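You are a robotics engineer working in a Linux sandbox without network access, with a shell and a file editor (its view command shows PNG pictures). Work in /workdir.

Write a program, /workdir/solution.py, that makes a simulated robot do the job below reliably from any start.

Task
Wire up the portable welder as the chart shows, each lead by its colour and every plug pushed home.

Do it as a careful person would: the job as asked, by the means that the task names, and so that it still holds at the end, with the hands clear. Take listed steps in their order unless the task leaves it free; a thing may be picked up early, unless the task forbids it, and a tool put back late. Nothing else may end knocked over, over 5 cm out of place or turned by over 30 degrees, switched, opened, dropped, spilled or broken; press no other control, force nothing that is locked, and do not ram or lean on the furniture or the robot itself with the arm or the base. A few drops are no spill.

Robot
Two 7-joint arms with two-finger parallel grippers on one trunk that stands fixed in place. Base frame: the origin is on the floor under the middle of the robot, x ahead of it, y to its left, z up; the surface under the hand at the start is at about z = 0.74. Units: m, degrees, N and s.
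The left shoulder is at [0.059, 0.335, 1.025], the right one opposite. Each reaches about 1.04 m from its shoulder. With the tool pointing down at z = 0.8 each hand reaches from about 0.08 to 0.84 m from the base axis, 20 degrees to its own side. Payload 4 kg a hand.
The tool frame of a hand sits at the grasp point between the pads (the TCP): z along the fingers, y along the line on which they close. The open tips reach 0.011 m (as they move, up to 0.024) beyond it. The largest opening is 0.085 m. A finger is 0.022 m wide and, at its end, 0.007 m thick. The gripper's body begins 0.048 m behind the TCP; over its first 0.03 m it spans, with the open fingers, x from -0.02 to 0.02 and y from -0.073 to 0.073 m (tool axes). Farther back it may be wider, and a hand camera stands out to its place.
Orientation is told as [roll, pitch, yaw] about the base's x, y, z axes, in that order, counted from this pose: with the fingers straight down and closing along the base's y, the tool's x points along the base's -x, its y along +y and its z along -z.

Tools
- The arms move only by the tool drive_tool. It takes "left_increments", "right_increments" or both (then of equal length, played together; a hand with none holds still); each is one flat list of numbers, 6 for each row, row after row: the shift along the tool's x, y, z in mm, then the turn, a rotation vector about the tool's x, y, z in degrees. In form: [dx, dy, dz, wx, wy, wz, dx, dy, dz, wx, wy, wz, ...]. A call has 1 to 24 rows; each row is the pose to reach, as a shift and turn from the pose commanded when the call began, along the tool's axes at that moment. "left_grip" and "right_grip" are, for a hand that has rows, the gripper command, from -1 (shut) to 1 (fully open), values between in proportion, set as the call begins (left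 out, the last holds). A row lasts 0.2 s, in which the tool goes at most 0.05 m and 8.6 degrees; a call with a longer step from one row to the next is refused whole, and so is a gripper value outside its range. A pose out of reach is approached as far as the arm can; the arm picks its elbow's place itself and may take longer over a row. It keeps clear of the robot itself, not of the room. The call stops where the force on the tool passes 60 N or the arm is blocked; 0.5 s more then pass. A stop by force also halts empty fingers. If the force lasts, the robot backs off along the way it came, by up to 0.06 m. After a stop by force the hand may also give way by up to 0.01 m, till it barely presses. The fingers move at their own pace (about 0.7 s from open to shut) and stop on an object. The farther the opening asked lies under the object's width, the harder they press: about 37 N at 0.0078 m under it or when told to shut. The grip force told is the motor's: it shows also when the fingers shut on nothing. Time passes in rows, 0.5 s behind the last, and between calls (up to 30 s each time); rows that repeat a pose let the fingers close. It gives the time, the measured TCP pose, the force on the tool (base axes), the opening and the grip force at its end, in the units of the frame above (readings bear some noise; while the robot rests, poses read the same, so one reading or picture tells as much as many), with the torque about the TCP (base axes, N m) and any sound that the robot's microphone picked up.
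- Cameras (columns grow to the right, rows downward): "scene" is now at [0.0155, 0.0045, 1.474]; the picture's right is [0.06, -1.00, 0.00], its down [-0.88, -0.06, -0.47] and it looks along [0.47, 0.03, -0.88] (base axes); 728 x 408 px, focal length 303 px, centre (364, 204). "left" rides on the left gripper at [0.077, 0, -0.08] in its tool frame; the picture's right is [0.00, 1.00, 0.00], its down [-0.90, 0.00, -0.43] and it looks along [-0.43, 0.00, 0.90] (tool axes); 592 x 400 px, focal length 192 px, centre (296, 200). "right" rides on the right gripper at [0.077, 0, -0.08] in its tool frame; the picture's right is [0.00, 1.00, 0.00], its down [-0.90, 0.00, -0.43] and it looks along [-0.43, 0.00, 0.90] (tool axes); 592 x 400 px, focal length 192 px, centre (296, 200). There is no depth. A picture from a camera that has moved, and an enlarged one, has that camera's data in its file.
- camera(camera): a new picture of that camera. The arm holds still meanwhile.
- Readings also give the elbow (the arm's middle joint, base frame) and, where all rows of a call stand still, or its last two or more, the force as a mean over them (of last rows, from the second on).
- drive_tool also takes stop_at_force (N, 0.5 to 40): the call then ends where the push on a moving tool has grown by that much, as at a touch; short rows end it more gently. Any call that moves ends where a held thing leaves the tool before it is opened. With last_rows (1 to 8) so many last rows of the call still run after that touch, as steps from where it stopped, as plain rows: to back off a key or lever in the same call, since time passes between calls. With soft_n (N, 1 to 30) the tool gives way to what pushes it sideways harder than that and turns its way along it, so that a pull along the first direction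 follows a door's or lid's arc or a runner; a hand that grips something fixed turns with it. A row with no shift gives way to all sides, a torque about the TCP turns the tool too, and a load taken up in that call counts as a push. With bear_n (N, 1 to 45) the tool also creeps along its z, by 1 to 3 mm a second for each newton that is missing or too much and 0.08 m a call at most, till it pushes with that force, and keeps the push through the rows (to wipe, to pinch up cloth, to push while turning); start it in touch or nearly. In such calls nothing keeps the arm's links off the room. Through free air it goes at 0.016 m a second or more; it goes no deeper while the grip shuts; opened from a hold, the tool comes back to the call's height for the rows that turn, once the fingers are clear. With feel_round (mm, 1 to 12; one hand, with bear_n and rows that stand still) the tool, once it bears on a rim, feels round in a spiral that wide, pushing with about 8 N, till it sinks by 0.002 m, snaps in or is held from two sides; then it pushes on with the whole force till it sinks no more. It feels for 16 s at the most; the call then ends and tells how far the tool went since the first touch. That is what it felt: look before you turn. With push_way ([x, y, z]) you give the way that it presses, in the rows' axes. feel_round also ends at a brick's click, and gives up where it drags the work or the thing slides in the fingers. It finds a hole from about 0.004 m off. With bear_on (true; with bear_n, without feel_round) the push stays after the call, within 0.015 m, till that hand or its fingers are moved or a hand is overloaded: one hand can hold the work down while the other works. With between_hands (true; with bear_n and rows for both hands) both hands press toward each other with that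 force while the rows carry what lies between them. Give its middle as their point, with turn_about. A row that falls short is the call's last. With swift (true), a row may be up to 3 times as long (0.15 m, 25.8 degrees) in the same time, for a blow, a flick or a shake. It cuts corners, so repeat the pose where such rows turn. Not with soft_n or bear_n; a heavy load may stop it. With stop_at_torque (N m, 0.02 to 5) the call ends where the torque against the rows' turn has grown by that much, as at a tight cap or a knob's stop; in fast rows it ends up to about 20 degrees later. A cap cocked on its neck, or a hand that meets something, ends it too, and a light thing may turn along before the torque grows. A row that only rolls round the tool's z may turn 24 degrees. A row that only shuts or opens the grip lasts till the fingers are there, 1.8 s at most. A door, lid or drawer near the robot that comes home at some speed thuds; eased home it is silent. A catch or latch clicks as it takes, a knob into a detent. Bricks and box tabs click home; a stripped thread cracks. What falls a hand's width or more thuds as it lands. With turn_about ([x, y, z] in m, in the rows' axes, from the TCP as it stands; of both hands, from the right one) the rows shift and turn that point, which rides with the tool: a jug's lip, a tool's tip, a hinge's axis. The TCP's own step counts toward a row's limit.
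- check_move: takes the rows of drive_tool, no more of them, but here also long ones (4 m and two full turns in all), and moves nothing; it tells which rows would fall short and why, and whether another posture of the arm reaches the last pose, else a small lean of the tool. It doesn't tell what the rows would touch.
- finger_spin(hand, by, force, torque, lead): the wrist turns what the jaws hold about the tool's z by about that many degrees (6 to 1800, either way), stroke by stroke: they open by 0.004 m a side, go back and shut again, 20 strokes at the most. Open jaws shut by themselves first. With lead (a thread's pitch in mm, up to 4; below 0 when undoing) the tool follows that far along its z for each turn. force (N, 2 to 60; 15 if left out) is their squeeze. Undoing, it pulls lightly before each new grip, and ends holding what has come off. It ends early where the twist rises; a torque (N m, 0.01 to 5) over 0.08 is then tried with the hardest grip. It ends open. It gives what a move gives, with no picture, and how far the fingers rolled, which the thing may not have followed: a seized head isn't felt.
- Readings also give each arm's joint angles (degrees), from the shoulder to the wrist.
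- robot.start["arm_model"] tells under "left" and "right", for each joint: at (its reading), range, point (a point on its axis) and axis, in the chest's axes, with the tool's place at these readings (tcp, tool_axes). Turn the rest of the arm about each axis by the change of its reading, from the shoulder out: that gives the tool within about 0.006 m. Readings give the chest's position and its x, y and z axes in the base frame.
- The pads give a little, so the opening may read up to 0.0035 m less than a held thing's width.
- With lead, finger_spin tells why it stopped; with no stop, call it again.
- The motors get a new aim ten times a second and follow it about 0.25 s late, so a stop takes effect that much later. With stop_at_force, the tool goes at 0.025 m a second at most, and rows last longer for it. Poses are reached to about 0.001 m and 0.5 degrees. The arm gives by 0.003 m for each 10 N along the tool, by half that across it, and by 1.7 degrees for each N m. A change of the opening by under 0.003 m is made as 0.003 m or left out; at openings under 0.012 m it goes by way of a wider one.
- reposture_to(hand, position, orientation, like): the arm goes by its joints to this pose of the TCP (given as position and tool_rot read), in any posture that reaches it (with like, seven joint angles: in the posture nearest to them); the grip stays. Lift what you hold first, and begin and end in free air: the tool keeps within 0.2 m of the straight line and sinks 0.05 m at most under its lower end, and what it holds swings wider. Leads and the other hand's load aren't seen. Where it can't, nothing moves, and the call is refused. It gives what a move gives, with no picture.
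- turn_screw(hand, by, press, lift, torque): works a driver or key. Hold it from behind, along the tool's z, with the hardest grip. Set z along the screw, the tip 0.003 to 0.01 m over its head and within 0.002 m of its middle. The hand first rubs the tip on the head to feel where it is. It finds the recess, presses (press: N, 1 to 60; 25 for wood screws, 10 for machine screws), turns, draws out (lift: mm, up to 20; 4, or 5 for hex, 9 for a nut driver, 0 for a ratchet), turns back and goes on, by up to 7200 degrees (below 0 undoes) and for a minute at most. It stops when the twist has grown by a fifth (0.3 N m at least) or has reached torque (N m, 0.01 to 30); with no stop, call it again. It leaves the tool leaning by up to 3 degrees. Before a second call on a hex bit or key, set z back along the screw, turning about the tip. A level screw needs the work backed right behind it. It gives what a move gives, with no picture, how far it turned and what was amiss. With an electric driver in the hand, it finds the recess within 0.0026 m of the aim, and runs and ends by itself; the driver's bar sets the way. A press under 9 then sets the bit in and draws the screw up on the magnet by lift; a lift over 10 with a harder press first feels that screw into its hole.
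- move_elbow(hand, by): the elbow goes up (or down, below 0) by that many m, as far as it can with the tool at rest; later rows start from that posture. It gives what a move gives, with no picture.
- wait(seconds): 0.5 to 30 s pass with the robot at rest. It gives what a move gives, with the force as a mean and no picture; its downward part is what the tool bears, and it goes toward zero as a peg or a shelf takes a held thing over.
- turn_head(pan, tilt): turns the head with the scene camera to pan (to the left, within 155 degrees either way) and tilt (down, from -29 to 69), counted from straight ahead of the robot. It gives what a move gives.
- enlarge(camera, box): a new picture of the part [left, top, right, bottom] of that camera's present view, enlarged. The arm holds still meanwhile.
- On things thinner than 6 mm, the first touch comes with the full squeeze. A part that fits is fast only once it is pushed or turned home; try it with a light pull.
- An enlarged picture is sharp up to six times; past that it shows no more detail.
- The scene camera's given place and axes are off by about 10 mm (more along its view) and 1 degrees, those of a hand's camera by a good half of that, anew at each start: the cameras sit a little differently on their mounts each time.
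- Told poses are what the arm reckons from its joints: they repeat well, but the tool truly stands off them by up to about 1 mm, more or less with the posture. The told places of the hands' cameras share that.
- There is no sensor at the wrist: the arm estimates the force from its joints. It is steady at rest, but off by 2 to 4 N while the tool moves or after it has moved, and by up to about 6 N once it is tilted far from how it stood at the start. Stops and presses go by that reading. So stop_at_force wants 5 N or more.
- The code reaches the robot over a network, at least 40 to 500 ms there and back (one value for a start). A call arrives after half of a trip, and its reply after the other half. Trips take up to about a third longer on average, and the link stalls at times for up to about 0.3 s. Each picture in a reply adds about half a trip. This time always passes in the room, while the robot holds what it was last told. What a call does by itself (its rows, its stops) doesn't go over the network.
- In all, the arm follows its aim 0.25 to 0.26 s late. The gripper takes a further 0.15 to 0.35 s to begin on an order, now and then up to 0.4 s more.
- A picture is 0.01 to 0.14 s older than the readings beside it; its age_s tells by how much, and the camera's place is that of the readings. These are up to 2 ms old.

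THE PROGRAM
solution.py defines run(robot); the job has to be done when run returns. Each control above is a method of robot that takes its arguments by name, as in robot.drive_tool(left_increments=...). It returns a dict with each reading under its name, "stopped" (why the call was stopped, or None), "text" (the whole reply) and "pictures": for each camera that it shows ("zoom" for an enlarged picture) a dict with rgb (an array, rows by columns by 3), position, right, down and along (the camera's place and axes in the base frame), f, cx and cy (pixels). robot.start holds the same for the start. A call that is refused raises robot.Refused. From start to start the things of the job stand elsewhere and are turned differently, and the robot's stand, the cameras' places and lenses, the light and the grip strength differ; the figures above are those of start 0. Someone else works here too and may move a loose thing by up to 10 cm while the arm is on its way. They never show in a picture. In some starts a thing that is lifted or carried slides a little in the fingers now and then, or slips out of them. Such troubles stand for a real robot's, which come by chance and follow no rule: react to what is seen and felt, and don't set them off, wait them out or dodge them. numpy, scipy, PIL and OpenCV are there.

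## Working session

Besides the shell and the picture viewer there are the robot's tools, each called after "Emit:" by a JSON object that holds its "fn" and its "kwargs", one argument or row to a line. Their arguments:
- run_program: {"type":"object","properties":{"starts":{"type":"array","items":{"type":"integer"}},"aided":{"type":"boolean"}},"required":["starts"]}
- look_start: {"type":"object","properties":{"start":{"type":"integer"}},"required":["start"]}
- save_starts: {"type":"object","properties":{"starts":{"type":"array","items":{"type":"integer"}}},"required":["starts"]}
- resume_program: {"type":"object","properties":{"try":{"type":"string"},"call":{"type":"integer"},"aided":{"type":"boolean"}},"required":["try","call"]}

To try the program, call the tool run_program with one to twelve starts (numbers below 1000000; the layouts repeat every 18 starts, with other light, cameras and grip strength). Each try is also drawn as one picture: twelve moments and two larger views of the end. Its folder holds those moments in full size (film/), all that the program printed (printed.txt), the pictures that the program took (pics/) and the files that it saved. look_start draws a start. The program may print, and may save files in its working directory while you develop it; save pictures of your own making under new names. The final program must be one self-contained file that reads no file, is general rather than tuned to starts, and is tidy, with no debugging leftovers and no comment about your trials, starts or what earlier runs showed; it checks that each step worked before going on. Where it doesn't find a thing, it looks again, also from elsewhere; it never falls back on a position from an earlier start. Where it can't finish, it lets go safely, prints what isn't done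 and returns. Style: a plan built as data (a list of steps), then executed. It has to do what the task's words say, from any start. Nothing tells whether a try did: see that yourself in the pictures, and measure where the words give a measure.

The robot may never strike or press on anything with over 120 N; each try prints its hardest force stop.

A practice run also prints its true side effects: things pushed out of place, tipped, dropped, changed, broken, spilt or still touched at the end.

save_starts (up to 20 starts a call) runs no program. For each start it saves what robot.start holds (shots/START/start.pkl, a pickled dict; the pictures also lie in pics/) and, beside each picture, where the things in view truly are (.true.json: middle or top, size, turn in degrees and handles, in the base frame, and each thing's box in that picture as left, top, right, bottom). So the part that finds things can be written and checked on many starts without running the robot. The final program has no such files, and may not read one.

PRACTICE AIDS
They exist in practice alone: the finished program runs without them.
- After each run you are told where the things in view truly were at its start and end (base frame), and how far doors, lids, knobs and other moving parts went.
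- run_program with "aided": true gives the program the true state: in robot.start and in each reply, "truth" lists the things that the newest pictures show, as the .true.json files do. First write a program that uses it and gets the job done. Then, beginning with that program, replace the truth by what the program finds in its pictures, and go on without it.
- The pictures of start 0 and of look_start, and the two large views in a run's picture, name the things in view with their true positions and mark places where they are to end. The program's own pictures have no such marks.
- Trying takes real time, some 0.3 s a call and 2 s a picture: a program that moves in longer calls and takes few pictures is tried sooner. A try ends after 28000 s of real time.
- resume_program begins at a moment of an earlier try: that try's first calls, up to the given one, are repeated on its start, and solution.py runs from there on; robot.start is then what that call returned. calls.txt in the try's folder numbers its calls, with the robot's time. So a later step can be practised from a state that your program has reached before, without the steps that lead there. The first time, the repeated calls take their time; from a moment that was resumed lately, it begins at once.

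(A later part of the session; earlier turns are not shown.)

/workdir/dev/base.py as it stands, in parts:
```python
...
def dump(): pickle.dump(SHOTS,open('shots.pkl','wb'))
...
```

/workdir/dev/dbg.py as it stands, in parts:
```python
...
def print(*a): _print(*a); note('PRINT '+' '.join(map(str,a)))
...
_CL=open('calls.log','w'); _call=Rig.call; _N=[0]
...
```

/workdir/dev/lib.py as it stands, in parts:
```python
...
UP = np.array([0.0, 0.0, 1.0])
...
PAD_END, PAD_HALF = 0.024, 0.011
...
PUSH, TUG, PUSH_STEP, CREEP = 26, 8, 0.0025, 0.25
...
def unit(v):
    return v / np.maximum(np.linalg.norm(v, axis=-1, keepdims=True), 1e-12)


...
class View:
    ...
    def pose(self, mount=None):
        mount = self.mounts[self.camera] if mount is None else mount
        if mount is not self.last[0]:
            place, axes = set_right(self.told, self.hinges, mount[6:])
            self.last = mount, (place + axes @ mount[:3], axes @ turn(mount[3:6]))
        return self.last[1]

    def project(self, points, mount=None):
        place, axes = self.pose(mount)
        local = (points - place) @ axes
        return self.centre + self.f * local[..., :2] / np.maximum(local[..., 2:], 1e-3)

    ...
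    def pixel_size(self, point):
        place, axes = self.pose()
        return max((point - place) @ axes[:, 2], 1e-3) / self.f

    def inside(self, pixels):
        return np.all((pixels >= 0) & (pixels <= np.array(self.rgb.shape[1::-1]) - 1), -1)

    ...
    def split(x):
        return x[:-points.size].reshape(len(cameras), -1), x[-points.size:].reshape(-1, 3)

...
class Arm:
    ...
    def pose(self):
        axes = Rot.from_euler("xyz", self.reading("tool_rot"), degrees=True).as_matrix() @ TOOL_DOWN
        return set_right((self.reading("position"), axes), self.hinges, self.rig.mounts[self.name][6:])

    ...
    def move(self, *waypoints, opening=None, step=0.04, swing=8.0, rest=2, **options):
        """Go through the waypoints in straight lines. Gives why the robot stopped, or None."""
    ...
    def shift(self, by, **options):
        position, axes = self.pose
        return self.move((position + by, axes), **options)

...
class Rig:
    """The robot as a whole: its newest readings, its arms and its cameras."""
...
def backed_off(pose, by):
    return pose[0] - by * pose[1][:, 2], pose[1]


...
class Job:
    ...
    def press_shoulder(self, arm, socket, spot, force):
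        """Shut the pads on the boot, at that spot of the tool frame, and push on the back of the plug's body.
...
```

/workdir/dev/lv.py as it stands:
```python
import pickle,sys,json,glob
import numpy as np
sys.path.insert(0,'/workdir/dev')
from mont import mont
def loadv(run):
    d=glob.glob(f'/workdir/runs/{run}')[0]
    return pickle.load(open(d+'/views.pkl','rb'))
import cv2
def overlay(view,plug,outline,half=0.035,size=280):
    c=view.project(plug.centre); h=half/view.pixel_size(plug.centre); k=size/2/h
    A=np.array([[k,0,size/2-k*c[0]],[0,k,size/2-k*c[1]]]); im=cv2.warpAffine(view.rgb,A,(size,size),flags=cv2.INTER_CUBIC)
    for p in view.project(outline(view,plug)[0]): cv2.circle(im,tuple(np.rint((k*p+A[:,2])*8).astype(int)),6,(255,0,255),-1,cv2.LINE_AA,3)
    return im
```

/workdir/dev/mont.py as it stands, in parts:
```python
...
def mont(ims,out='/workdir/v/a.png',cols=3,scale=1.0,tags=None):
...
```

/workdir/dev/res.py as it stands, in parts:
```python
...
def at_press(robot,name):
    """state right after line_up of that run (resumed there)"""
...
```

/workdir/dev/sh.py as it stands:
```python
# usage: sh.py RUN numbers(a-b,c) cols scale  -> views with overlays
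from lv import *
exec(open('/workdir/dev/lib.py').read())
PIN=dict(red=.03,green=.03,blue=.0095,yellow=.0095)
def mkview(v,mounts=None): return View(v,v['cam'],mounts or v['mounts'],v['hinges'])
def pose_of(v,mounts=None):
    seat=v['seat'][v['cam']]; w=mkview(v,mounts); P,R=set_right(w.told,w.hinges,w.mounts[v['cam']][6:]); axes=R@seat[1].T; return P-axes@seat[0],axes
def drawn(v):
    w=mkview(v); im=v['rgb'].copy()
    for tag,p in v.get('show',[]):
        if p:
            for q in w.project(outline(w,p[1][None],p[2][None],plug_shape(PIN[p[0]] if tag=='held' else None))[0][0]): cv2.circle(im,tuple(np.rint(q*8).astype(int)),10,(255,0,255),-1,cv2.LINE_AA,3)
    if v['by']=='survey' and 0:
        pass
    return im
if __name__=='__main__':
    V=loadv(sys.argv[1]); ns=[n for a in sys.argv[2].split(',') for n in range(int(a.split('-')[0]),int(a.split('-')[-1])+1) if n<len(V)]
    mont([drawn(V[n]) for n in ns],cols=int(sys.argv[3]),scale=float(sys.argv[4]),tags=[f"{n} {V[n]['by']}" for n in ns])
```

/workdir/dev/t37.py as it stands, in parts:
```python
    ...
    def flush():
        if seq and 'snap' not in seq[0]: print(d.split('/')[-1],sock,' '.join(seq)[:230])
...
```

```bash
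cd /workdir/dev; sed -n 32,57p ../runs/060_start208/log.txt | cut -c1-200; echo; sed -n 105,211p ../runs/060_start209/log.txt | grep -v -E " step " | cut -c1-200
```

```text
170 route arm=right socket=('welder', 1) style=[78 0.000 0.030 0.000] s=0.000 at=[0.278 0.168 0.747] gcost=0.000 cost=2.7 tried=1
173 close #26 moved=[0.040 0.404 -0.065] way=[-0.837 -0.548 0.001] shares=[1.0 1.0 1.0 0.939] ahead=0.996 reverse=0.464
177 touch short=[0.610 0.964 -0.344] F=[1.5 -0.400 4.7] stopped=False
180 grip style=(78, 0, 0.03, 0) width=13.7 force=31
185 lifted z=0.855 F=[-0.300 0.600 1.3]
185 held #27 at=[-4.4 0.516 21.3] by=[0.092 0.516 0.795] slant=78 wy=-0.001 support=0.738
194 carried q=[69 54 -6.4 74 54 76 -128] F=[-1.9 -0.900 2.7]
194 held #28 at=[-4.3 0.481 21.3] by=[0.105 -0.035 -0.039] slant=78 wy=0.004 support=0.625
194 socket #29 off=[0.462 -0.491 0.000]
197 hole #30 off=[0.497 -0.527 0.193] miss=0.137
197 held #31 at=[-3.8 0.474 20.9] by=[0.415 -0.007 -0.416] slant=78 wy=0.001 support=0.660
201 step z=-1.8 F=[-0.100 0.500 0.800]
202 step z=-1.8 F=[-1.6 -2.2 2.9]
203 step z=-1.5 F=[-3.3 -3.5 5.1]
205 step z=-1.4 F=[-1.4 -3.0 6.5]
206 step z=-1.2 F=[-2.5 -3.0 9.2]
207 step z=-0.903 F=[-2.7 -1.8 11.9]
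208 step z=-0.402 F=[-1.5 -1.6 13.9]
210 step z=-4.4 F=[-2.0 -0.800 11.3]
210 straight steps=8 given=6.6 F=[-2.0 -0.800 11.3] heard=['snap']
216 boot proud=5.0 width=5.9
219 press n=34 heard=['snap'] went=[0.511 0.184 -1.4] F=[-3.2 -1.4 33] st=
221 press n=4.1 heard=['snap'] went=[-0.514 -0.480 0.514] F=[1.2 0.100 3.5] st=
221 seated top=4.8 sprang=0.514 width=6.5
234 plugs green p0=[0.260 0.051 0.747 -0.142 0.990 -0.012 0.182] p1=[0.299 0.056 0.747 -0.141 0.990 -0.011 0.144]
245 route arm=left socket=('welder', 2) style=[78 0.000 0.022 0.000] s=0.000 at=[0.299 0.056 0.747] gcost=0.480 cost=2.5 tried=1

481 route arm=right socket=('welder', 0) style=[78 0.000 0.030 0.000] s=0.000 at=[0.334 -0.039 0.748] gcost=0.000 cost=2.3 tried=1
484 close #61 moved=[-0.145 0.202 0.407] way=[-0.058 0.998 0.013] shares=[1.0 1.0 0.939 0.939] ahead=1.0 reverse=0.467
488 touch short=[0.482 -0.625 -1.0] F=[-0.400 -0.800 3.6] stopped=False
491 grip style=(78, 0, 0.03, 0) width=14.0 force=32
496 lifted z=0.857 F=[0.000 0.700 -0.400]
496 held #62 at=[-4.9 0.524 20.3] by=[0.419 0.524 0.796] slant=78 wy=0.001 support=0.660
502 carried q=[88 44 16.1 99 47 55 -130] F=[0.700 1.1 -1.4]
502 held #63 at=[-4.5 0.511 19.8] by=[0.479 -0.013 -0.495] slant=78 wy=-0.002 support=0.563
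502 socket #64 off=[-0.292 0.267 0.000]
506 hole #65 off=[-0.677 0.199 0.558] miss=0.100
506 held #66 at=[-5.5 0.514 20.9] by=[-1.0 0.004 1.2] slant=79 wy=0.001 support=0.648
520 straight steps=9 given=7.1 F=[0.800 -1.1 11.7] heard=['snap']
526 boot proud=5.0 width=6.0
529 press n=34 heard=['snap'] went=[1.7 -0.984 -7.7] F=[-3.8 -1.3 35] st=
531 press n=2.0 heard=['snap'] went=[-0.098 -0.402 0.498] F=[3.0 1.9 1.6] st=
531 seated top=-1.6 sprang=0.498 width=8.1
546 moved earth by=[-2.1 7.3 0.000] yaw=-3.0
546 plugs blue p0=[0.346 -0.030 0.749 -0.941 -0.315 -0.126 0.083]
553 route arm=right socket=('lens', 0) style=[78 0.000 0.030 0.000] s=0.000 at=[0.346 -0.030 0.749] gcost=0.180 cost=2.9 tried=1
556 close #70 moved=[0.082 0.067 -0.045] way=[-0.939 -0.320 -0.127] shares=[1.0 0.939 1.0 0.980] ahead=1.0 reverse=0.467
560 touch short=[0.629 0.078 -0.276] F=[0.800 0.100 1.5] stopped=False
562 grip style=(78, 0, 0.03, 0) width=13.7 force=32
578 lifted z=1.1 F=[-0.300 -0.900 -1.3]
578 held #71 at=[-6.5 0.538 16.4] by=[-0.656 0.538 -0.615] slant=77 wy=0.004 support=0.719
593 carried q=[73 46 -9.3 99 72 58 -137] F=[-0.100 1.8 -2.4]
593 held #72 at=[-6.9 0.556 16.9] by=[-0.369 0.017 0.492] slant=78 wy=0.004 support=0.575
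593 socket #73 off=[-0.517 0.053 0.000]
596 hole #74 off=[-0.642 -0.027 0.420] miss=0.027
596 held #75 at=[-7.3 0.510 17.3] by=[-0.426 -0.046 0.420] slant=78 wy=0.002 support=0.632
610 straight steps=9 given=7.5 F=[1.6 -1.2 11.3] heard=['snap']
617 boot proud=5.0 width=6.4
620 press n=34 heard=['snap'] went=[1.6 0.716 -6.7] F=[-1.8 -2.4 33] st=
622 press n=2.0 heard=['snap'] went=[-0.993 -1.3 0.300] F=[2.5 3.8 2.2] st=
622 seated top=-1.4 sprang=0.300 width=8.1
636 moved earth by=[1.8 -7.2 0.000] yaw=3.0
636 plugs red p0=[0.338 0.107 0.748 0.258 -0.966 -0.005 0.088] p1=[0.379 0.106 0.748 0.346 -0.938 0.011 0.053]
647 route arm=left socket=('welder', 3) style=[78 0.000 0.022 0.000] s=0.000 at=[0.379 0.106 0.748] gcost=0.593 cost=2.7 tried=1
650 close #79 moved=[-0.200 -0.028 0.181] way=[0.347 -0.938 0.006] shares=[1.0 0.898 0.980 0.959] ahead=1.0 reverse=0.467
654 touch short=[0.099 -0.414 -1.3] F=[0.200 -2.4 4.1] stopped=False
657 grip style=(78, 0, 0.022, 0) width=14.0 force=32
662 lifted z=0.857 F=[-1.4 1.1 -0.400]
662 held #80 at=[-3.5 0.917 19.4] by=[0.790 0.917 -0.728] slant=77 wy=0.003 support=0.542
684 PRINT red lead: the left hand did not get where it was sent: stopped in row 16 (left hand): the force on the tool changed by as much as was asked; the commanded pose now lies on the row's line, as
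692 plugs red p0=[0.328 0.068 0.749 -0.919 -0.386 0.077 0.109] p1=[0.375 0.099 0.747 0.265 -0.963 -0.050 0.060]
703 route arm=left socket=('welder', 3) style=[78 0.000 0.030 0.000] s=0.000 at=[0.375 0.099 0.747] gcost=0.956 cost=2.8 tried=1
706 close #84 moved=[-1.1 3.4 0.683] way=[0.238 -0.971 0.013] shares=[0.939 0.776 0.980 0.857] ahead=0.667 reverse=0.133
710 touch short=[0.055 -0.390 -1.7] F=[1.2 0.600 2.6] stopped=False
714 grip style=(78, 0, 0.03, 0) width=14.0 force=28.3
719 lifted z=0.857 F=[0.900 0.700 -0.900]
719 held #85 at=[-5.5 0.691 20.0] by=[-0.772 0.691 1.4] slant=79 wy=-0.003 support=0.506
727 carried q=[68 43 -12.5 97 58 74 -141] F=[-0.200 4.3 -1.3]
727 held #86 at=[-3.8 1.2 17.9] by=[1.8 0.542 -2.2] slant=78 wy=0.021 support=0.445
727 socket #87 off=[-0.544 -0.137 0.000]
730 hole #88 off=[-0.980 -0.181 0.459] miss=0.197
730 held #89 at=[-3.8 1.3 17.8] by=[0.014 0.069 -0.106] slant=78 wy=0.024 support=0.443
740 press n=26 heard=[] went=[-1.1 -1.1 -32] F=[-0.300 0.900 2.3] st=: it sank and bears again, or is held from
743 press n=26 heard=['snap'] went=[-0.203 0.011 -3.6] F=[-2.5 3.4 26.8] st=
744 press n=4.3 heard=['snap'] went=[0.903 0.682 0.810] F=[1.1 2.1 4.8] st=
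751 boot proud=5.0 width=3.6
754 press n=34 heard=['snap'] went=[1.5 -2.2 -2.7] F=[1.3 -7.5 35] st=
756 press n=7.6 heard=['snap'] went=[-0.798 0.780 0.909] F=[1.0 -0.100 5.5] st=
756 seated top=7.8 sprang=0.909 width=3.6
770 moved lens by=[-6.5 -28.7 0.000] yaw=21.0
770 plugs red p0=[0.313 0.056 0.748 -0.883 -0.469 0.009 0.123]
780 route arm=left socket=('stylus', 0) style=[78 0.000 0.030 0.000] s=0.000 at=[0.313 0.056 0.748] gcost=0.000 cost=3.0 tried=1
782 close #93 moved=[-0.003 -0.029 -0.011] way=[-0.885 -0.465 0.008] shares=[1.0 0.918 0.980 0.898] ahead=1.0 reverse=0.467
786 touch short=[0.475 -0.276 -1.7] F=[0.100 2.3 1.0] stopped=False
788 grip style=(78, 0, 0.03, 0) width=14.0 force=32
805 lifted z=1.2 F=[-0.700 1.0 -0.700]
805 held #94 at=[-3.3 0.818 18.8] by=[1.8 0.818 -0.292] slant=77 wy=0.001 support=0.610
820 carried q=[96 43 25.8 107 54 37 -125] F=[-0.200 2.4 1.8]
820 held #95 at=[-3.5 0.791 19.1] by=[-0.191 -0.028 0.290] slant=77 wy=0.005 support=0.543
820 socket #96 off=[-1.1 0.704 0.000]
824 hole #97 off=[-0.999 0.651 -0.473] miss=0.129
824 held #98 at=[-3.9 0.692 19.5] by=[-0.425 -0.099 0.486] slant=78 wy=0.004 support=0.578
832 press n=26 heard=['snap'] went=[-0.104 -1.0 -35] F=[0.400 -0.800 4.1] st=: it sank and bears again, or is held from
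837 boot proud=5.0 width=6.4
840 press n=34 heard=['snap'] went=[1.5 -0.281 -5.1] F=[-1.1 4.0 32] st=
842 press n=3.0 heard=['snap'] went=[-0.001 0.779 0.916] F=[0.600 -0.100 4.2] st=
842 seated top=0.339 sprang=0.916 width=7.5
865 cord #106 best=345 scores=[0.400 0.400 0.300 0.400 0.200 0.300 0.300 0.300 0.300 0.300 0.400 0.400 0.200 0.400 0.400 0.200 0.200 0.300 0.300 0.200 0.400 0.500 0.500 0.500]
874 route arm=left socket=('welder', 3) style=[] s=0.000 at=[0.471 -0.046 0.828] gcost=-5.3 cost=-5.3 tried=1
880 down short=[0.285 -0.352 0.884] F=[-1.1 -0.100 4.0]
883 swept #107 short=[-1.3 -0.176 -0.838] F=[-4.1 1.0 1.0]
891 boot proud=5.0 width=6.0
894 press n=34 heard=[] went=[-0.191 0.079 -5.0] F=[-0.900 3.7 31] st=
896 press n=2.7 heard=[] went=[-0.902 1.5 0.102] F=[1.7 -2.1 2.9] st=
896 seated top=0.113 sprang=0.102 width=7.2
908 PRINT Done: all plugs are home. 
```

```bash
cd /workdir/dev; cat > zoomv.py <<'E'
# zoomv.py RUN socketname,idx  view numbers... -> crops round a socket
from sh import *
name=sys.argv[1]; dev,idx=sys.argv[2].split(','); V=loadv(name); ims=[];tags=[]
half=float(sys.argv[3])
for n in [n for a in sys.argv[4].split(',') for n in range(int(a.split('-')[0]),int(a.split('-')[-1])+1) if n<len(V)]:
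    v=V[n]; w=mkview(v); p=v['bench']['sockets'][dev,int(idx)]+UP*0.012; c=w.project(p); r=half/w.pixel_size(p)
    if not w.inside(c[None])[0]: continue
    s=150/r; M=np.array([[s,0,150-s*c[0]],[0,s,150-s*c[1]]]); ims.append(cv2.warpAffine(v['rgb'],M,(300,300),flags=cv2.INTER_CUBIC)); tags.append(f"{n} {v['cam'][0]} {v['by'][:7]} {v['t']:.0f}")
mont(ims,cols=5,scale=1.0,tags=tags); print(len(ims),len(V))
E
python3 zoomv.py 060_start208 welder,1 0.045 31-42,76-86
```

```text
15 95
```

View /workdir/v/a.png

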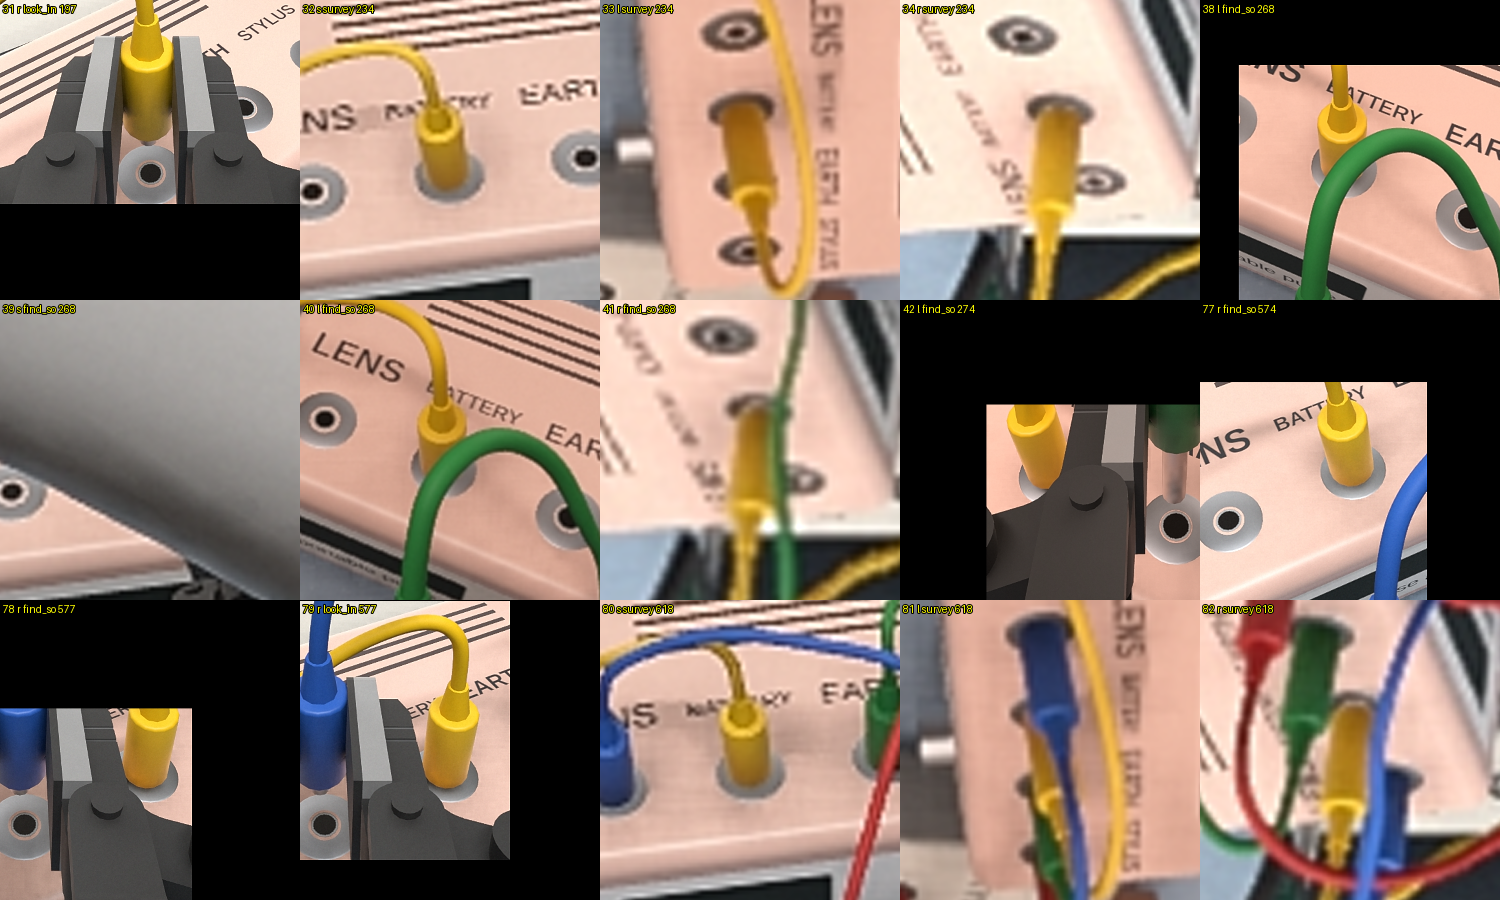

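```bash
cd /workdir/dev; awk '{print}' ../runs/060_start208/calls.txt | awk '$0 ~ /20[5-9]\.|21[0-9]\.|22[0-9]\.|23[0-5]\./' | cut -c1-110 | head -40; tail -3 ../runs/060_start208/calls.txt | cut -c1-110; grep -E "^(20[5-9]|21[0-9]|22[0-5])\." ../runs/060_start208/calls.log | cut -c1-190
```

```text
109 205.9 s drive_tool
110 207.2 s drive_tool
111 208.5 s drive_tool
112 209.8 s drive_tool
113 211.1 s drive_tool
114 212.5 s drive_tool
115 214.2 s drive_tool
116 215.9 s drive_tool
117 219.0 s drive_tool
118 221.0 s drive_tool
119 222.5 s drive_tool
120 224.2 s drive_tool
121 224.3 s check_move
122 227.2 s drive_tool
123 232.6 s reposture_to
124 234.5 s drive_tool
125 234.7 s enlarge
126 235.0 s enlarge
127 235.2 s enlarge
347 688.8 s enlarge
348 689.1 s enlarge
349 689.4 s enlarge
205.9 press_straight drive r n3 cmd=[-0.3 -0.1 -2.5] got=[-0.2 -0.3 -1.2] F=[-4.6, -4.6, 11.4] T=[0.07, 0.37, 0.43] w=13.7 p=[0.463 0.045 0.840] q=[79 69 7.7 83 67 82 -150]  
207.2 press_straight drive r n3 cmd=[-0.4 -0.2 -2.5] got=[-0.2 -0.2 -0.9] F=[-4.8, -3.4, 14.1] T=[0.04, 0.33, 0.38] w=13.7 p=[0.463 0.045 0.839] q=[79 69 7.7 83 67 82 -151]  
208.5 press_straight drive r n3 cmd=[-0.4 -0.1 -2.5] got=[-0.2 -0.0 -0.4] F=[-3.6, -3.2, 16.1] T=[0.09, 0.26, 0.44] w=13.7 p=[0.463 0.045 0.839] q=[80 69 7.8 83 67 82 -151]  
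209.8 press_straight drive r n3 cmd=[-0.5 -0.0 -2.5] got=[0.3 0.2 -4.4] F=[-4.1, -2.4, 13.5] T=[0.12, 0.3, 0.5] w=13.7 p=[0.463 0.045 0.834] q=[79 69 6.8 83 68 82 -152] snap 
211.1 press_straight drive r n3 cmd=[1.3 0.1 5.3] got=[0.3 0.1 0.1] F=[-3.7, -3.2, 5.4] T=[0.12, 0.31, 0.42] w=13.7 p=[0.463 0.045 0.834] q=[79 69 6.7 83 67 82 -151]  
212.5 press_shoulder drive r n2 cmd=[0.0 0.0 0.0] got=[-0.0 1.0 -1.2] F=[-3.2, -2.3, 2.3] T=[0.21, 0.22, 0.59] w=23.6 p=[0.463 0.046 0.833] q=[79 69 6.7 82 67 82 -151]  
214.2 settle drive r n5 cmd=[3.1 -2.2 27.9] got=[3.0 -3.2 27.4] F=[-2.5, -1.4, 1.5] T=[0.09, 0.17, 0.26] w=23.6 p=[0.466 0.043 0.861] q=[79 66 7.0 84 68 82 -149]  
215.9 press_shoulder drive r n2 cmd=[0.0 0.0 0.0] got=[0.0 0.1 1.3] F=[-1.6, 0.2, 2.1] T=[0.03, 0.17, 0.24] w=5.9 p=[0.466 0.043 0.862] q=[79 66 7.1 84 68 82 -149]  
219.0 press drive r n12 cmd=[0.0 0.0 0.0] got=[0.5 0.2 -1.4] F=[-3.2, -1.4, 33.4] T=[-0.16, -0.04, 0.05] w=6.5 p=[0.467 0.043 0.860] q=[79 67 7.9 84 68 83 -151]  
221.0 press drive r n6 cmd=[0.0 0.0 0.0] got=[-0.5 -0.5 0.5] F=[1.2, 0.1, 3.5] T=[0.11, 0.31, 0.09] w=6.5 p=[0.466 0.043 0.861] q=[79 66 7.2 84 67 82 -150]  
222.5 press_shoulder drive r n2 cmd=[0.0 0.0 0.0] got=[-0.8 -0.4 -0.9] F=[-1.8, -1.7, 2.1] T=[0.24, 0.42, 0.13] w=23.6 p=[0.465 0.042 0.860] q=[79 66 7.2 85 67 82 -150]  
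224.2 push_in drive r n5 cmd=[-34 19.3 8.5] got=[-34 19.7 8.5] F=[-3.0, -2.0, 1.9] T=[0.11, 0.19, 0.54] w=23.9 p=[0.431 0.062 0.869] q=[82 65 6.1 82 64 85 -148]  
```

```bash
cd /workdir/dev; cat > ../solution.py <<'E'
def run(robot):
    def show(r):
        for t in r['truth']:
            if 'yellow plug' in str(t.get('name')): print(r['time_s'] if 'time_s' in r else '', {k:v for k,v in t.items() if k not in('name','box','boxes')})
    show(robot.camera(camera='right'))
    robot.wait(seconds=1)
    show(robot.camera(camera='left'))
E
```

```text
(no output)
```

Emit:
{"fn": "resume_program", "kwargs": {
  "try": "060_start208",
  "call": 113,
  "aided": true
}}

```text
start 208: the program ran to its end; ended at 213 s after 3 calls; force stops 0; side effects: pw yellow lead a is still touched; picture: runs/061_start208/film.png
truly, at the start (base frame, m): yellow lead middle [0.229, 0.288, 0.744]; yellow plug middle [0.237, 0.168, 0.748], turned 158.0 degrees; yellow plug middle [0.276, 0.177, 0.747], turned -155.0 degrees; blue lead middle [0.381, -0.14, 0.743]; blue plug middle [0.34, -0.023, 0.747], turned -164.0 degrees; blue plug middle [0.38, -0.016, 0.747], turned -126.0 degrees; red lead middle [0.345, 0.258, 0.743]; red plug middle [0.349, 0.125, 0.747], turned -166.0 degrees; red plug middle [0.388, 0.128, 0.747], turned 5.0 degrees; green lead middle [0.296, -0.069, 0.743]; green plug middle [0.259, 0.06, 0.747], turned -6.0 degrees; green plug middle [0.298, 0.066, 0.747], turned -2.0 degrees; battery pack middle [0.478, 0.274, 0.765], turned -87.0 degrees; lens stand middle [0.477, 0.169, 0.795], turned -90.0 degrees; stylus stand middle [0.479, -0.144, 0.797], turned -98.0 degrees; earth block middle [0.51, -0.246, 0.76], turned -97.0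 degrees
truly, at the end (base frame, m): yellow lead middle [0.459, 0.184, 0.828]; yellow plug middle [0.48, 0.035, 0.826], turned -74.0 degrees; yellow plug middle [0.448, 0.273, 0.804], turned -173.0 degrees; blue lead middle [0.381, -0.14, 0.743]; red lead middle [0.351, 0.259, 0.743]; red plug middle [0.349, 0.125, 0.747], turned -45.0 degrees; red plug middle [0.388, 0.128, 0.747], turned -19.0 degrees; green lead middle [0.296, -0.069, 0.743]; green plug middle [0.259, 0.06, 0.747], turned -6.0 degrees; green plug middle [0.298, 0.066, 0.747], turned -2.0 degrees; portable welder middle [0.505, 0.018, 0.776], turned -81.0 degrees; lens stand middle [0.477, 0.169, 0.795], turned -90.0 degrees; stylus stand middle [0.479, -0.144, 0.797], turned -98.0 degrees; battery pack middle [0.478, 0.274, 0.765], turned -87.0 degrees; wiring chart middle [0.726, 0.041, 0.873], turned -87.0 degrees; earth block middle [0.51, -0.246, 0.76], turned -97.0 degrees
truly, parts that move: pink mailer left inner wall turns from 90 (shut) to 0 (open) degrees: 0 at the start, 0 to 0 on the way, 0 at the end; pink mailer left wall top turns from 90 (shut) to 0 (open) degrees: 0 at the start, 0 to 0 on the way, 0 at the end
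 {'centre': [0.48, 0.035, 0.826], 'size': [0.014, 0.014, 0.048], 'yaw': -74.0, 'tilt': 0, 'foot_top_z': [0.802, 0.85]}
 {'centre': [0.448, 0.273, 0.804], 'size': [0.014, 0.014, 0.048], 'yaw': -173.0, 'tilt': 1, 'foot_top_z': [0.78, 0.828]}
 {'centre': [0.48, 0.035, 0.826], 'size': [0.014, 0.014, 0.048], 'yaw': -74.0, 'tilt': 0, 'foot_top_z': [0.802, 0.85]}
 {'centre': [0.448, 0.273, 0.804], 'size': [0.014, 0.014, 0.048], 'yaw': -173.0, 'tilt': 1, 'foot_top_z': [0.78, 0.828]}
```

Emit:
{"fn": "resume_program", "kwargs": {
  "try": "060_start208",
  "call": 120,
  "aided": true
}}

```text
start 208: the program ran to its end; ended at 227 s after 3 calls; force stops 0; side effects: none; picture: runs/062_start208/film.png
truly, at the start (base frame, m): yellow lead middle [0.229, 0.288, 0.744]; yellow plug middle [0.237, 0.168, 0.748], turned 158.0 degrees; yellow plug middle [0.276, 0.177, 0.747], turned -155.0 degrees; blue lead middle [0.381, -0.14, 0.743]; blue plug middle [0.34, -0.023, 0.747], turned -164.0 degrees; blue plug middle [0.38, -0.016, 0.747], turned -126.0 degrees; red lead middle [0.345, 0.258, 0.743]; red plug middle [0.349, 0.125, 0.747], turned -166.0 degrees; red plug middle [0.388, 0.128, 0.747], turned 5.0 degrees; green lead middle [0.296, -0.069, 0.743]; green plug middle [0.259, 0.06, 0.747], turned -6.0 degrees; green plug middle [0.298, 0.066, 0.747], turned -2.0 degrees; battery pack middle [0.478, 0.274, 0.765], turned -87.0 degrees; lens stand middle [0.477, 0.169, 0.795], turned -90.0 degrees; stylus stand middle [0.479, -0.144, 0.797], turned -98.0 degrees; earth block middle [0.51, -0.246, 0.76], turned -97.0 degrees
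truly, at the end (base frame, m): yellow lead middle [0.454, 0.181, 0.824]; yellow plug middle [0.479, 0.037, 0.828], turned -71.0 degrees; yellow plug middle [0.448, 0.273, 0.804], turned -173.0 degrees; blue lead middle [0.381, -0.14, 0.743]; blue plug middle [0.38, -0.016, 0.747], turned -126.0 degrees; red lead middle [0.351, 0.259, 0.743]; red plug middle [0.349, 0.125, 0.747], turned -45.0 degrees; red plug middle [0.388, 0.128, 0.747], turned -19.0 degrees; green lead middle [0.296, -0.069, 0.743]; green plug middle [0.259, 0.06, 0.747], turned -6.0 degrees; green plug middle [0.298, 0.066, 0.747], turned -2.0 degrees; portable welder middle [0.505, 0.018, 0.776], turned -81.0 degrees; lens stand middle [0.477, 0.169, 0.795], turned -90.0 degrees; stylus stand middle [0.479, -0.144, 0.797], turned -98.0 degrees; battery pack middle [0.478, 0.274, 0.765], turned -87.0 degrees; wiring chart middle [0.726, 0.041, 0.873], turned -87.0 degrees
 {'centre': [0.479, 0.037, 0.828], 'size': [0.014, 0.014, 0.048], 'yaw': -71.0, 'tilt': 5, 'foot_top_z': [0.804, 0.852]}
 {'centre': [0.448, 0.273, 0.804], 'size': [0.014, 0.014, 0.048], 'yaw': -173.0, 'tilt': 1, 'foot_top_z': [0.78, 0.828]}
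 {'centre': [0.479, 0.037, 0.828], 'size': [0.014, 0.014, 0.048], 'yaw': -71.0, 'tilt': 5, 'foot_top_z': [0.804, 0.852]}
 {'centre': [0.448, 0.273, 0.804], 'size': [0.014, 0.014, 0.048], 'yaw': -173.0, 'tilt': 1, 'foot_top_z': [0.78, 0.828]}
```

```bash
cd /workdir/dev; cat >> dbg.py <<'E'
_call3=Rig.call
def _call4(self,tool,**k):
    st=_call3(self,tool,**k); T=self.state.get('truth')
    if T:
        hand=k.get('hand') or ('left' if 'left_increments' in k else 'right'); p=self.arms[hand].pose[0]
        P=[t for t in T if 'plug' in t['name'] and np.linalg.norm(np.array(t['centre'])-p)<0.055]
        if P:
            t=min(P,key=lambda t:np.linalg.norm((np.array(t['centre'])-p-0.02*self.arms[hand].pose[1][:,2])[:2])); _CL.write(f"    TRUE {t['name']} {t['centre']} tilt={t.get('tilt')}\n"); _CL.flush()
    return st
Rig.call=_call4
E
cat > x12.py <<'E'
def run(robot):
    job,arm,held,socket,pin=at_press(robot,'060_start208')
    job.bench.filled[socket]=held.colour; job.bench.unheard.add(socket); job.rig.heard='snap'
    axes=arm.pose[1]
    job.press_shoulder(arm, socket, [-PAD_HALF, 0, PAD_END] - 0.005 * unit(axes[:, 2] * [1, 1, 0]) @ axes, PUSH + 8)
    _pk.dump(_V,open('views.pkl','wb'))
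E
cat lib.py dbg.py res.py x12.py > ../solution.py; grep -n "PRESS\|snap" ../runs/060_start209/calls.log | cut -c1-60 | head -0; grep -E "^(51[89]|52[0-9]|53[0-5])\." ../runs/060_start209/calls.log | cut -c1-190;  awk '$2>517 && $2<536' ../runs/060_start209/calls.txt
```

```text
518.5 press_straight drive r n3 cmd=[-0.4 -0.1 -2.5] got=[-0.1 0.0 -0.8] F=[-1.2, -0.2, 12.5] T=[-0.38, -0.67, -0.13] w=14.0 p=[0.445 0.087 0.839] q=[95 72 28.2 85 56 66 -145]  
519.8 press_straight drive r n3 cmd=[-0.4 -0.1 -2.5] got=[0.0 -0.5 -4.0] F=[2.1, 0.3, 9.3] T=[-0.37, -0.62, -0.01] w=14.0 p=[0.445 0.086 0.835] q=[95 72 28.1 85 56 66 -146] snap 
521.1 press_straight drive r n3 cmd=[1.4 0.3 5.7] got=[0.3 0.1 0.2] F=[0.1, -0.9, 0.8] T=[-0.34, -0.46, -0.04] w=14.0 p=[0.446 0.086 0.835] q=[95 72 27.9 85 56 66 -145]  
522.6 press_shoulder drive r n2 cmd=[0.0 0.0 0.0] got=[-0.7 0.6 -1.6] F=[0.1, 1.3, -1.8] T=[-0.31, -0.35, 0.0] w=23.7 p=[0.445 0.087 0.834] q=[95 72 28.0 85 57 65 -145]  
524.3 settle drive r n5 cmd=[3.4 -0.9 28.2] got=[3.3 -0.8 28.7] F=[0.1, 1.8, -3.5] T=[-0.4, -0.53, -0.09] w=23.7 p=[0.448 0.086 0.863] q=[95 69 28.7 87 58 65 -144]  
526.0 press_shoulder drive r n2 cmd=[0.0 0.0 0.0] got=[0.1 -0.1 -0.1] F=[0.3, 1.6, -3.4] T=[-0.38, -0.54, -0.07] w=6.0 p=[0.448 0.086 0.862] q=[95 69 28.7 87 58 65 -144]  
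529.0 press drive r n12 cmd=[0.0 0.0 0.0] got=[1.7 -1.0 -7.7] F=[-3.8, -1.3, 35.0] T=[-0.62, -1.01, -0.19] w=8.1 p=[0.450 0.085 0.855] q=[96 72 29.5 85 57 66 -146]  
530.9 press drive r n6 cmd=[0.0 0.0 0.0] got=[-0.1 -0.4 0.5] F=[3.0, 1.9, 1.6] T=[-0.4, -0.85, -0.09] w=8.1 p=[0.450 0.085 0.855] q=[95 70 29.1 86 57 65 -145]  
532.9 press_shoulder drive r n2 cmd=[0.0 0.0 0.0] got=[-0.1 -0.0 0.0] F=[0.5, 1.5, -3.1] T=[-0.32, -0.58, -0.1] w=24.4 p=[0.450 0.085 0.855] q=[95 70 29.1 86 57 65 -145]  
534.5 push_in drive r n5 cmd=[-37 13.8 7.2] got=[-39 14.4 4.0] F=[0.5, 1.6, -2.4] T=[-0.21, -0.59, -0.04] w=24.4 p=[0.411 0.099 0.859] q=[96 69 23.8 85 57 71 -145]  
260 517.2 s drive_tool
261 518.5 s drive_tool
262 519.8 s drive_tool
263 521.1 s drive_tool
264 522.6 s drive_tool
265 524.3 s drive_tool
266 526.0 s drive_tool
267 529.0 s drive_tool
268 530.9 s drive_tool
269 532.9 s drive_tool
270 534.5 s drive_tool
271 534.7 s check_move
```

Emit:
{"fn": "resume_program", "kwargs": {
  "try": "060_start208",
  "call": 113,
  "aided": true
}}

```text
start 208: the program ran to its end; ended at 223 s after 6 calls; force stops 0; side effects: pw yellow lead is still touched; picture: runs/063_start208/film.png
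truly, at the start (base frame, m): yellow lead middle [0.229, 0.288, 0.744]; yellow plug middle [0.237, 0.168, 0.748], turned 158.0 degrees; yellow plug middle [0.276, 0.177, 0.747], turned -155.0 degrees; blue lead middle [0.381, -0.14, 0.743]; blue plug middle [0.34, -0.023, 0.747], turned -164.0 degrees; blue plug middle [0.38, -0.016, 0.747], turned -126.0 degrees; red lead middle [0.345, 0.258, 0.743]; red plug middle [0.349, 0.125, 0.747], turned -166.0 degrees; red plug middle [0.388, 0.128, 0.747], turned 5.0 degrees; green lead middle [0.296, -0.069, 0.743]; green plug middle [0.259, 0.06, 0.747], turned -6.0 degrees; green plug middle [0.298, 0.066, 0.747], turned -2.0 degrees; battery pack middle [0.478, 0.274, 0.765], turned -87.0 degrees; lens stand middle [0.477, 0.169, 0.795], turned -90.0 degrees; stylus stand middle [0.479, -0.144, 0.797], turned -98.0 degrees; earth block middle [0.51, -0.246, 0.76], turned -97.0 degrees
truly, at the end (base frame, m): yellow lead middle [0.457, 0.182, 0.825]; yellow plug middle [0.481, 0.036, 0.826], turned -73.0 degrees; yellow plug middle [0.448, 0.273, 0.804], turned -173.0 degrees; blue lead middle [0.381, -0.14, 0.743]; blue plug middle [0.38, -0.016, 0.747], turned -126.0 degrees; red lead middle [0.351, 0.259, 0.743]; red plug middle [0.349, 0.125, 0.747], turned -45.0 degrees; red plug middle [0.388, 0.128, 0.747], turned -19.0 degrees; green lead middle [0.296, -0.069, 0.743]; green plug middle [0.259, 0.06, 0.747], turned -6.0 degrees; green plug middle [0.298, 0.066, 0.747], turned -2.0 degrees; portable welder middle [0.505, 0.018, 0.776], turned -81.0 degrees; lens stand middle [0.477, 0.169, 0.795], turned -90.0 degrees; stylus stand middle [0.479, -0.144, 0.797], turned -98.0 degrees; battery pack middle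 [0.478, 0.274, 0.765], turned -87.0 degrees; wiring chart middle [0.726, 0.041, 0.873], turned -87.0 degrees
```

```bash
cd /workdir/runs; cut -c1-170 $(ls -d 06*_start208 | tail -1)/calls.log
```

```text
212.6 _call4 drive r n2 cmd=[0.0 0.0 0.0] got=[-0.1 0.7 -0.8] F=[-2.4, -1.1, 2.8] T=[0.23, 0.26, 0.38] w=23.6 p=[0.463 0.046 0.833] q=[79 69 6.7 82 67 82 -151]  
    TRUE yellow plug [0.48, 0.035, 0.826] tilt=0
214.3 _call4 drive r n5 cmd=[3.1 -1.9 27.6] got=[3.2 -2.4 27.7] F=[-2.8, -0.5, 1.3] T=[0.07, 0.25, 0.07] w=23.6 p=[0.466 0.043 0.861] q=[79 66 7.0 84 68 82 -149]  
    TRUE yellow plug [0.48, 0.035, 0.826] tilt=0
216.0 _call4 drive r n2 cmd=[0.0 0.0 0.0] got=[-0.0 -0.0 -0.1] F=[-2.6, 0.0, 2.1] T=[0.07, 0.29, 0.06] w=6.5 p=[0.466 0.043 0.861] q=[79 66 7.1 84 68 82 -149]  
    TRUE yellow plug [0.48, 0.035, 0.826] tilt=1
219.1 _call4 drive r n12 cmd=[0.0 0.0 0.0] got=[0.8 0.1 -0.8] F=[-3.8, -1.7, 33.7] T=[-0.18, -0.11, 0.04] w=6.5 p=[0.467 0.043 0.860] q=[79 67 7.9 84 68 83 -151]  
    TRUE yellow plug [0.481, 0.035, 0.826] tilt=2
221.0 _call4 drive r n6 cmd=[0.0 0.0 0.0] got=[-1.1 -0.3 0.3] F=[0.6, -0.4, 5.3] T=[0.14, 0.24, 0.12] w=6.5 p=[0.466 0.043 0.861] q=[79 66 7.4 85 68 82 -150]  
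    TRUE yellow plug [0.48, 0.035, 0.826] tilt=0
222.5 _call4 drive r n2 cmd=[0.0 0.0 0.0] got=[-0.5 -0.8 -0.8] F=[-1.8, -2.6, 1.7] T=[0.34, 0.32, 0.19] w=23.6 p=[0.466 0.042 0.860] q=[79 66 7.2 85 68 82 -150]  
    TRUE yellow plug [0.481, 0.036, 0.826] tilt=3
```

```bash
cd /workdir/dev; sed -i 's/if n not in(.move.,.go.,.shift.,.reposture.)/if n not in("move","go","shift","reposture","_call4")/' dbg.py; cat > ../solution.py <<'E'
def run(robot):
    for t in robot.start['truth']:
        if 'yellow plug' in str(t.get('name')): print({k:v for k,v in t.items() if k in('centre','tilt','foot_top_z')})
E
```

```text
(no output)
```

Emit:
{"fn": "resume_program", "kwargs": {
  "try": "060_start208",
  "call": 116,
  "aided": true
}}

```text
start 208: the program ran to its end; ended at 216 s after 0 calls; force stops 0; side effects: pw yellow lead a is still touched; pw yellow lead is still touched; picture: runs/064_start208/film.png
truly, at the start (base frame, m): yellow lead middle [0.229, 0.288, 0.744]; yellow plug middle [0.237, 0.168, 0.748], turned 158.0 degrees; yellow plug middle [0.276, 0.177, 0.747], turned -155.0 degrees; blue lead middle [0.381, -0.14, 0.743]; blue plug middle [0.34, -0.023, 0.747], turned -164.0 degrees; blue plug middle [0.38, -0.016, 0.747], turned -126.0 degrees; red lead middle [0.345, 0.258, 0.743]; red plug middle [0.349, 0.125, 0.747], turned -166.0 degrees; red plug middle [0.388, 0.128, 0.747], turned 5.0 degrees; green lead middle [0.296, -0.069, 0.743]; green plug middle [0.259, 0.06, 0.747], turned -6.0 degrees; green plug middle [0.298, 0.066, 0.747], turned -2.0 degrees; battery pack middle [0.478, 0.274, 0.765], turned -87.0 degrees; lens stand middle [0.477, 0.169, 0.795], turned -90.0 degrees; stylus stand middle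 [0.479, -0.144, 0.797], turned -98.0 degrees; earth block middle [0.51, -0.246, 0.76], turned -97.0 degrees
truly, at the end (base frame, m): yellow lead middle [0.459, 0.181, 0.833]; yellow plug middle [0.48, 0.035, 0.826], turned -73.0 degrees; yellow plug middle [0.448, 0.273, 0.804], turned -173.0 degrees; blue lead middle [0.381, -0.14, 0.743]; red lead middle [0.351, 0.259, 0.743]; red plug middle [0.349, 0.125, 0.747], turned -45.0 degrees; red plug middle [0.388, 0.128, 0.747], turned -19.0 degrees; green lead middle [0.296, -0.069, 0.743]; green plug middle [0.259, 0.06, 0.747], turned -6.0 degrees; green plug middle [0.298, 0.066, 0.747], turned -2.0 degrees; portable welder middle [0.505, 0.018, 0.776], turned -81.0 degrees; lens stand middle [0.477, 0.169, 0.795], turned -90.0 degrees; stylus stand middle [0.479, -0.144, 0.797], turned -98.0 degrees; battery pack middle [0.478, 0.274, 0.765], turned -87.0 degrees; wiring chart middle [0.726, 0.041, 0.873], turned -87.0 degrees; earth block middle [0.51, -0.246, 0.76], turned -97.0 degrees
{'centre': [0.48, 0.035, 0.826], 'tilt': 0, 'foot_top_z': [0.802, 0.85]}
{'centre': [0.448, 0.273, 0.804], 'tilt': 1, 'foot_top_z': [0.78, 0.828]}
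```

Emit:
{"fn": "resume_program", "kwargs": {
  "try": "060_start208",
  "call": 118,
  "aided": true
}}

```text
start 208: the program ran to its end; ended at 221 s after 0 calls; force stops 0; side effects: pw yellow lead a is still touched; pw yellow lead is still touched; picture: runs/065_start208/film.png
truly, at the start (base frame, m): yellow lead middle [0.229, 0.288, 0.744]; yellow plug middle [0.237, 0.168, 0.748], turned 158.0 degrees; yellow plug middle [0.276, 0.177, 0.747], turned -155.0 degrees; blue lead middle [0.381, -0.14, 0.743]; blue plug middle [0.34, -0.023, 0.747], turned -164.0 degrees; blue plug middle [0.38, -0.016, 0.747], turned -126.0 degrees; red lead middle [0.345, 0.258, 0.743]; red plug middle [0.349, 0.125, 0.747], turned -166.0 degrees; red plug middle [0.388, 0.128, 0.747], turned 5.0 degrees; green lead middle [0.296, -0.069, 0.743]; green plug middle [0.259, 0.06, 0.747], turned -6.0 degrees; green plug middle [0.298, 0.066, 0.747], turned -2.0 degrees; battery pack middle [0.478, 0.274, 0.765], turned -87.0 degrees; lens stand middle [0.477, 0.169, 0.795], turned -90.0 degrees; stylus stand middle [0.479, -0.144, 0.797], turned -98.0 degrees; earth block middle [0.51, -0.246, 0.76], turned -97.0 degrees
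truly, at the end (base frame, m): yellow lead middle [0.457, 0.179, 0.83]; yellow plug middle [0.48, 0.035, 0.826], turned -73.0 degrees; yellow plug middle [0.448, 0.273, 0.804], turned -173.0 degrees; blue lead middle [0.381, -0.14, 0.743]; red lead middle [0.351, 0.259, 0.743]; red plug middle [0.349, 0.125, 0.747], turned -45.0 degrees; red plug middle [0.388, 0.128, 0.747], turned -19.0 degrees; green lead middle [0.296, -0.069, 0.743]; green plug middle [0.259, 0.06, 0.747], turned -6.0 degrees; green plug middle [0.298, 0.066, 0.747], turned -2.0 degrees; portable welder middle [0.505, 0.018, 0.776], turned -81.0 degrees; lens stand middle [0.477, 0.169, 0.795], turned -90.0 degrees; stylus stand middle [0.479, -0.144, 0.797], turned -98.0 degrees; battery pack middle [0.478, 0.274, 0.765], turned -87.0 degrees; wiring chart middle [0.726, 0.041, 0.873], turned -87.0 degrees; earth block middle [0.51, -0.246, 0.76], turned -97.0 degrees
{'centre': [0.48, 0.035, 0.826], 'tilt': 1, 'foot_top_z': [0.802, 0.85]}
{'centre': [0.448, 0.273, 0.804], 'tilt': 1, 'foot_top_z': [0.78, 0.828]}
```

```bash
cd /workdir/dev; cat > x12.py <<'E'
def run(robot):
    job,arm,held,socket,pin=at_press(robot,'060_start208')
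    place=job.bench.sockets[socket]; axes=arm.pose[1]
    arm.shift(-0.024*UP+0.004*axes[:,2],step=0.01)
    arm.move(opening=0.0)
    for i in range(5): arm.shift(0.001*UP)
    for i in range(10): arm.shift(-0.0015*UP)
    arm.shift(0.005*UP)
    arm.move(opening=0.024)
    arm.move(backed_off(arm.pose,0.04),step=0.015)
E
cat lib.py dbg.py res.py x12.py > ../solution.py
```

```text
(no output)
```

Emit:
{"fn": "resume_program", "kwargs": {
  "try": "060_start208",
  "call": 119,
  "aided": true
}}

```text
start 208: the program ran to its end; ended at 250 s after 20 calls; force stops 0; side effects: none; picture: runs/066_start208/film.png
truly, at the start (base frame, m): yellow lead middle [0.229, 0.288, 0.744]; yellow plug middle [0.237, 0.168, 0.748], turned 158.0 degrees; yellow plug middle [0.276, 0.177, 0.747], turned -155.0 degrees; blue lead middle [0.381, -0.14, 0.743]; blue plug middle [0.34, -0.023, 0.747], turned -164.0 degrees; blue plug middle [0.38, -0.016, 0.747], turned -126.0 degrees; red lead middle [0.345, 0.258, 0.743]; red plug middle [0.349, 0.125, 0.747], turned -166.0 degrees; red plug middle [0.388, 0.128, 0.747], turned 5.0 degrees; green lead middle [0.296, -0.069, 0.743]; green plug middle [0.259, 0.06, 0.747], turned -6.0 degrees; green plug middle [0.298, 0.066, 0.747], turned -2.0 degrees; battery pack middle [0.478, 0.274, 0.765], turned -87.0 degrees; lens stand middle [0.477, 0.169, 0.795], turned -90.0 degrees; stylus stand middle [0.479, -0.144, 0.797], turned -98.0 degrees; earth block middle [0.51, -0.246, 0.76], turned -97.0 degrees
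truly, at the end (base frame, m): yellow lead middle [0.455, 0.179, 0.824]; yellow plug middle [0.48, 0.035, 0.826], turned -73.0 degrees; yellow plug middle [0.448, 0.273, 0.804], turned -173.0 degrees; blue lead middle [0.381, -0.14, 0.743]; blue plug middle [0.38, -0.016, 0.747], turned -126.0 degrees; red lead middle [0.351, 0.259, 0.743]; red plug middle [0.349, 0.125, 0.747], turned -45.0 degrees; red plug middle [0.388, 0.128, 0.747], turned -19.0 degrees; green lead middle [0.296, -0.069, 0.743]; green plug middle [0.259, 0.06, 0.747], turned -6.0 degrees; green plug middle [0.298, 0.066, 0.747], turned -2.0 degrees; portable welder middle [0.505, 0.018, 0.776], turned -81.0 degrees; lens stand middle [0.477, 0.169, 0.795], turned -90.0 degrees; stylus stand middle [0.479, -0.144, 0.797], turned -98.0 degrees; battery pack middle [0.478, 0.274, 0.765], turned -87.0 degrees; wiring chart middle [0.726, 0.041, 0.873], turned -87.0 degrees
```

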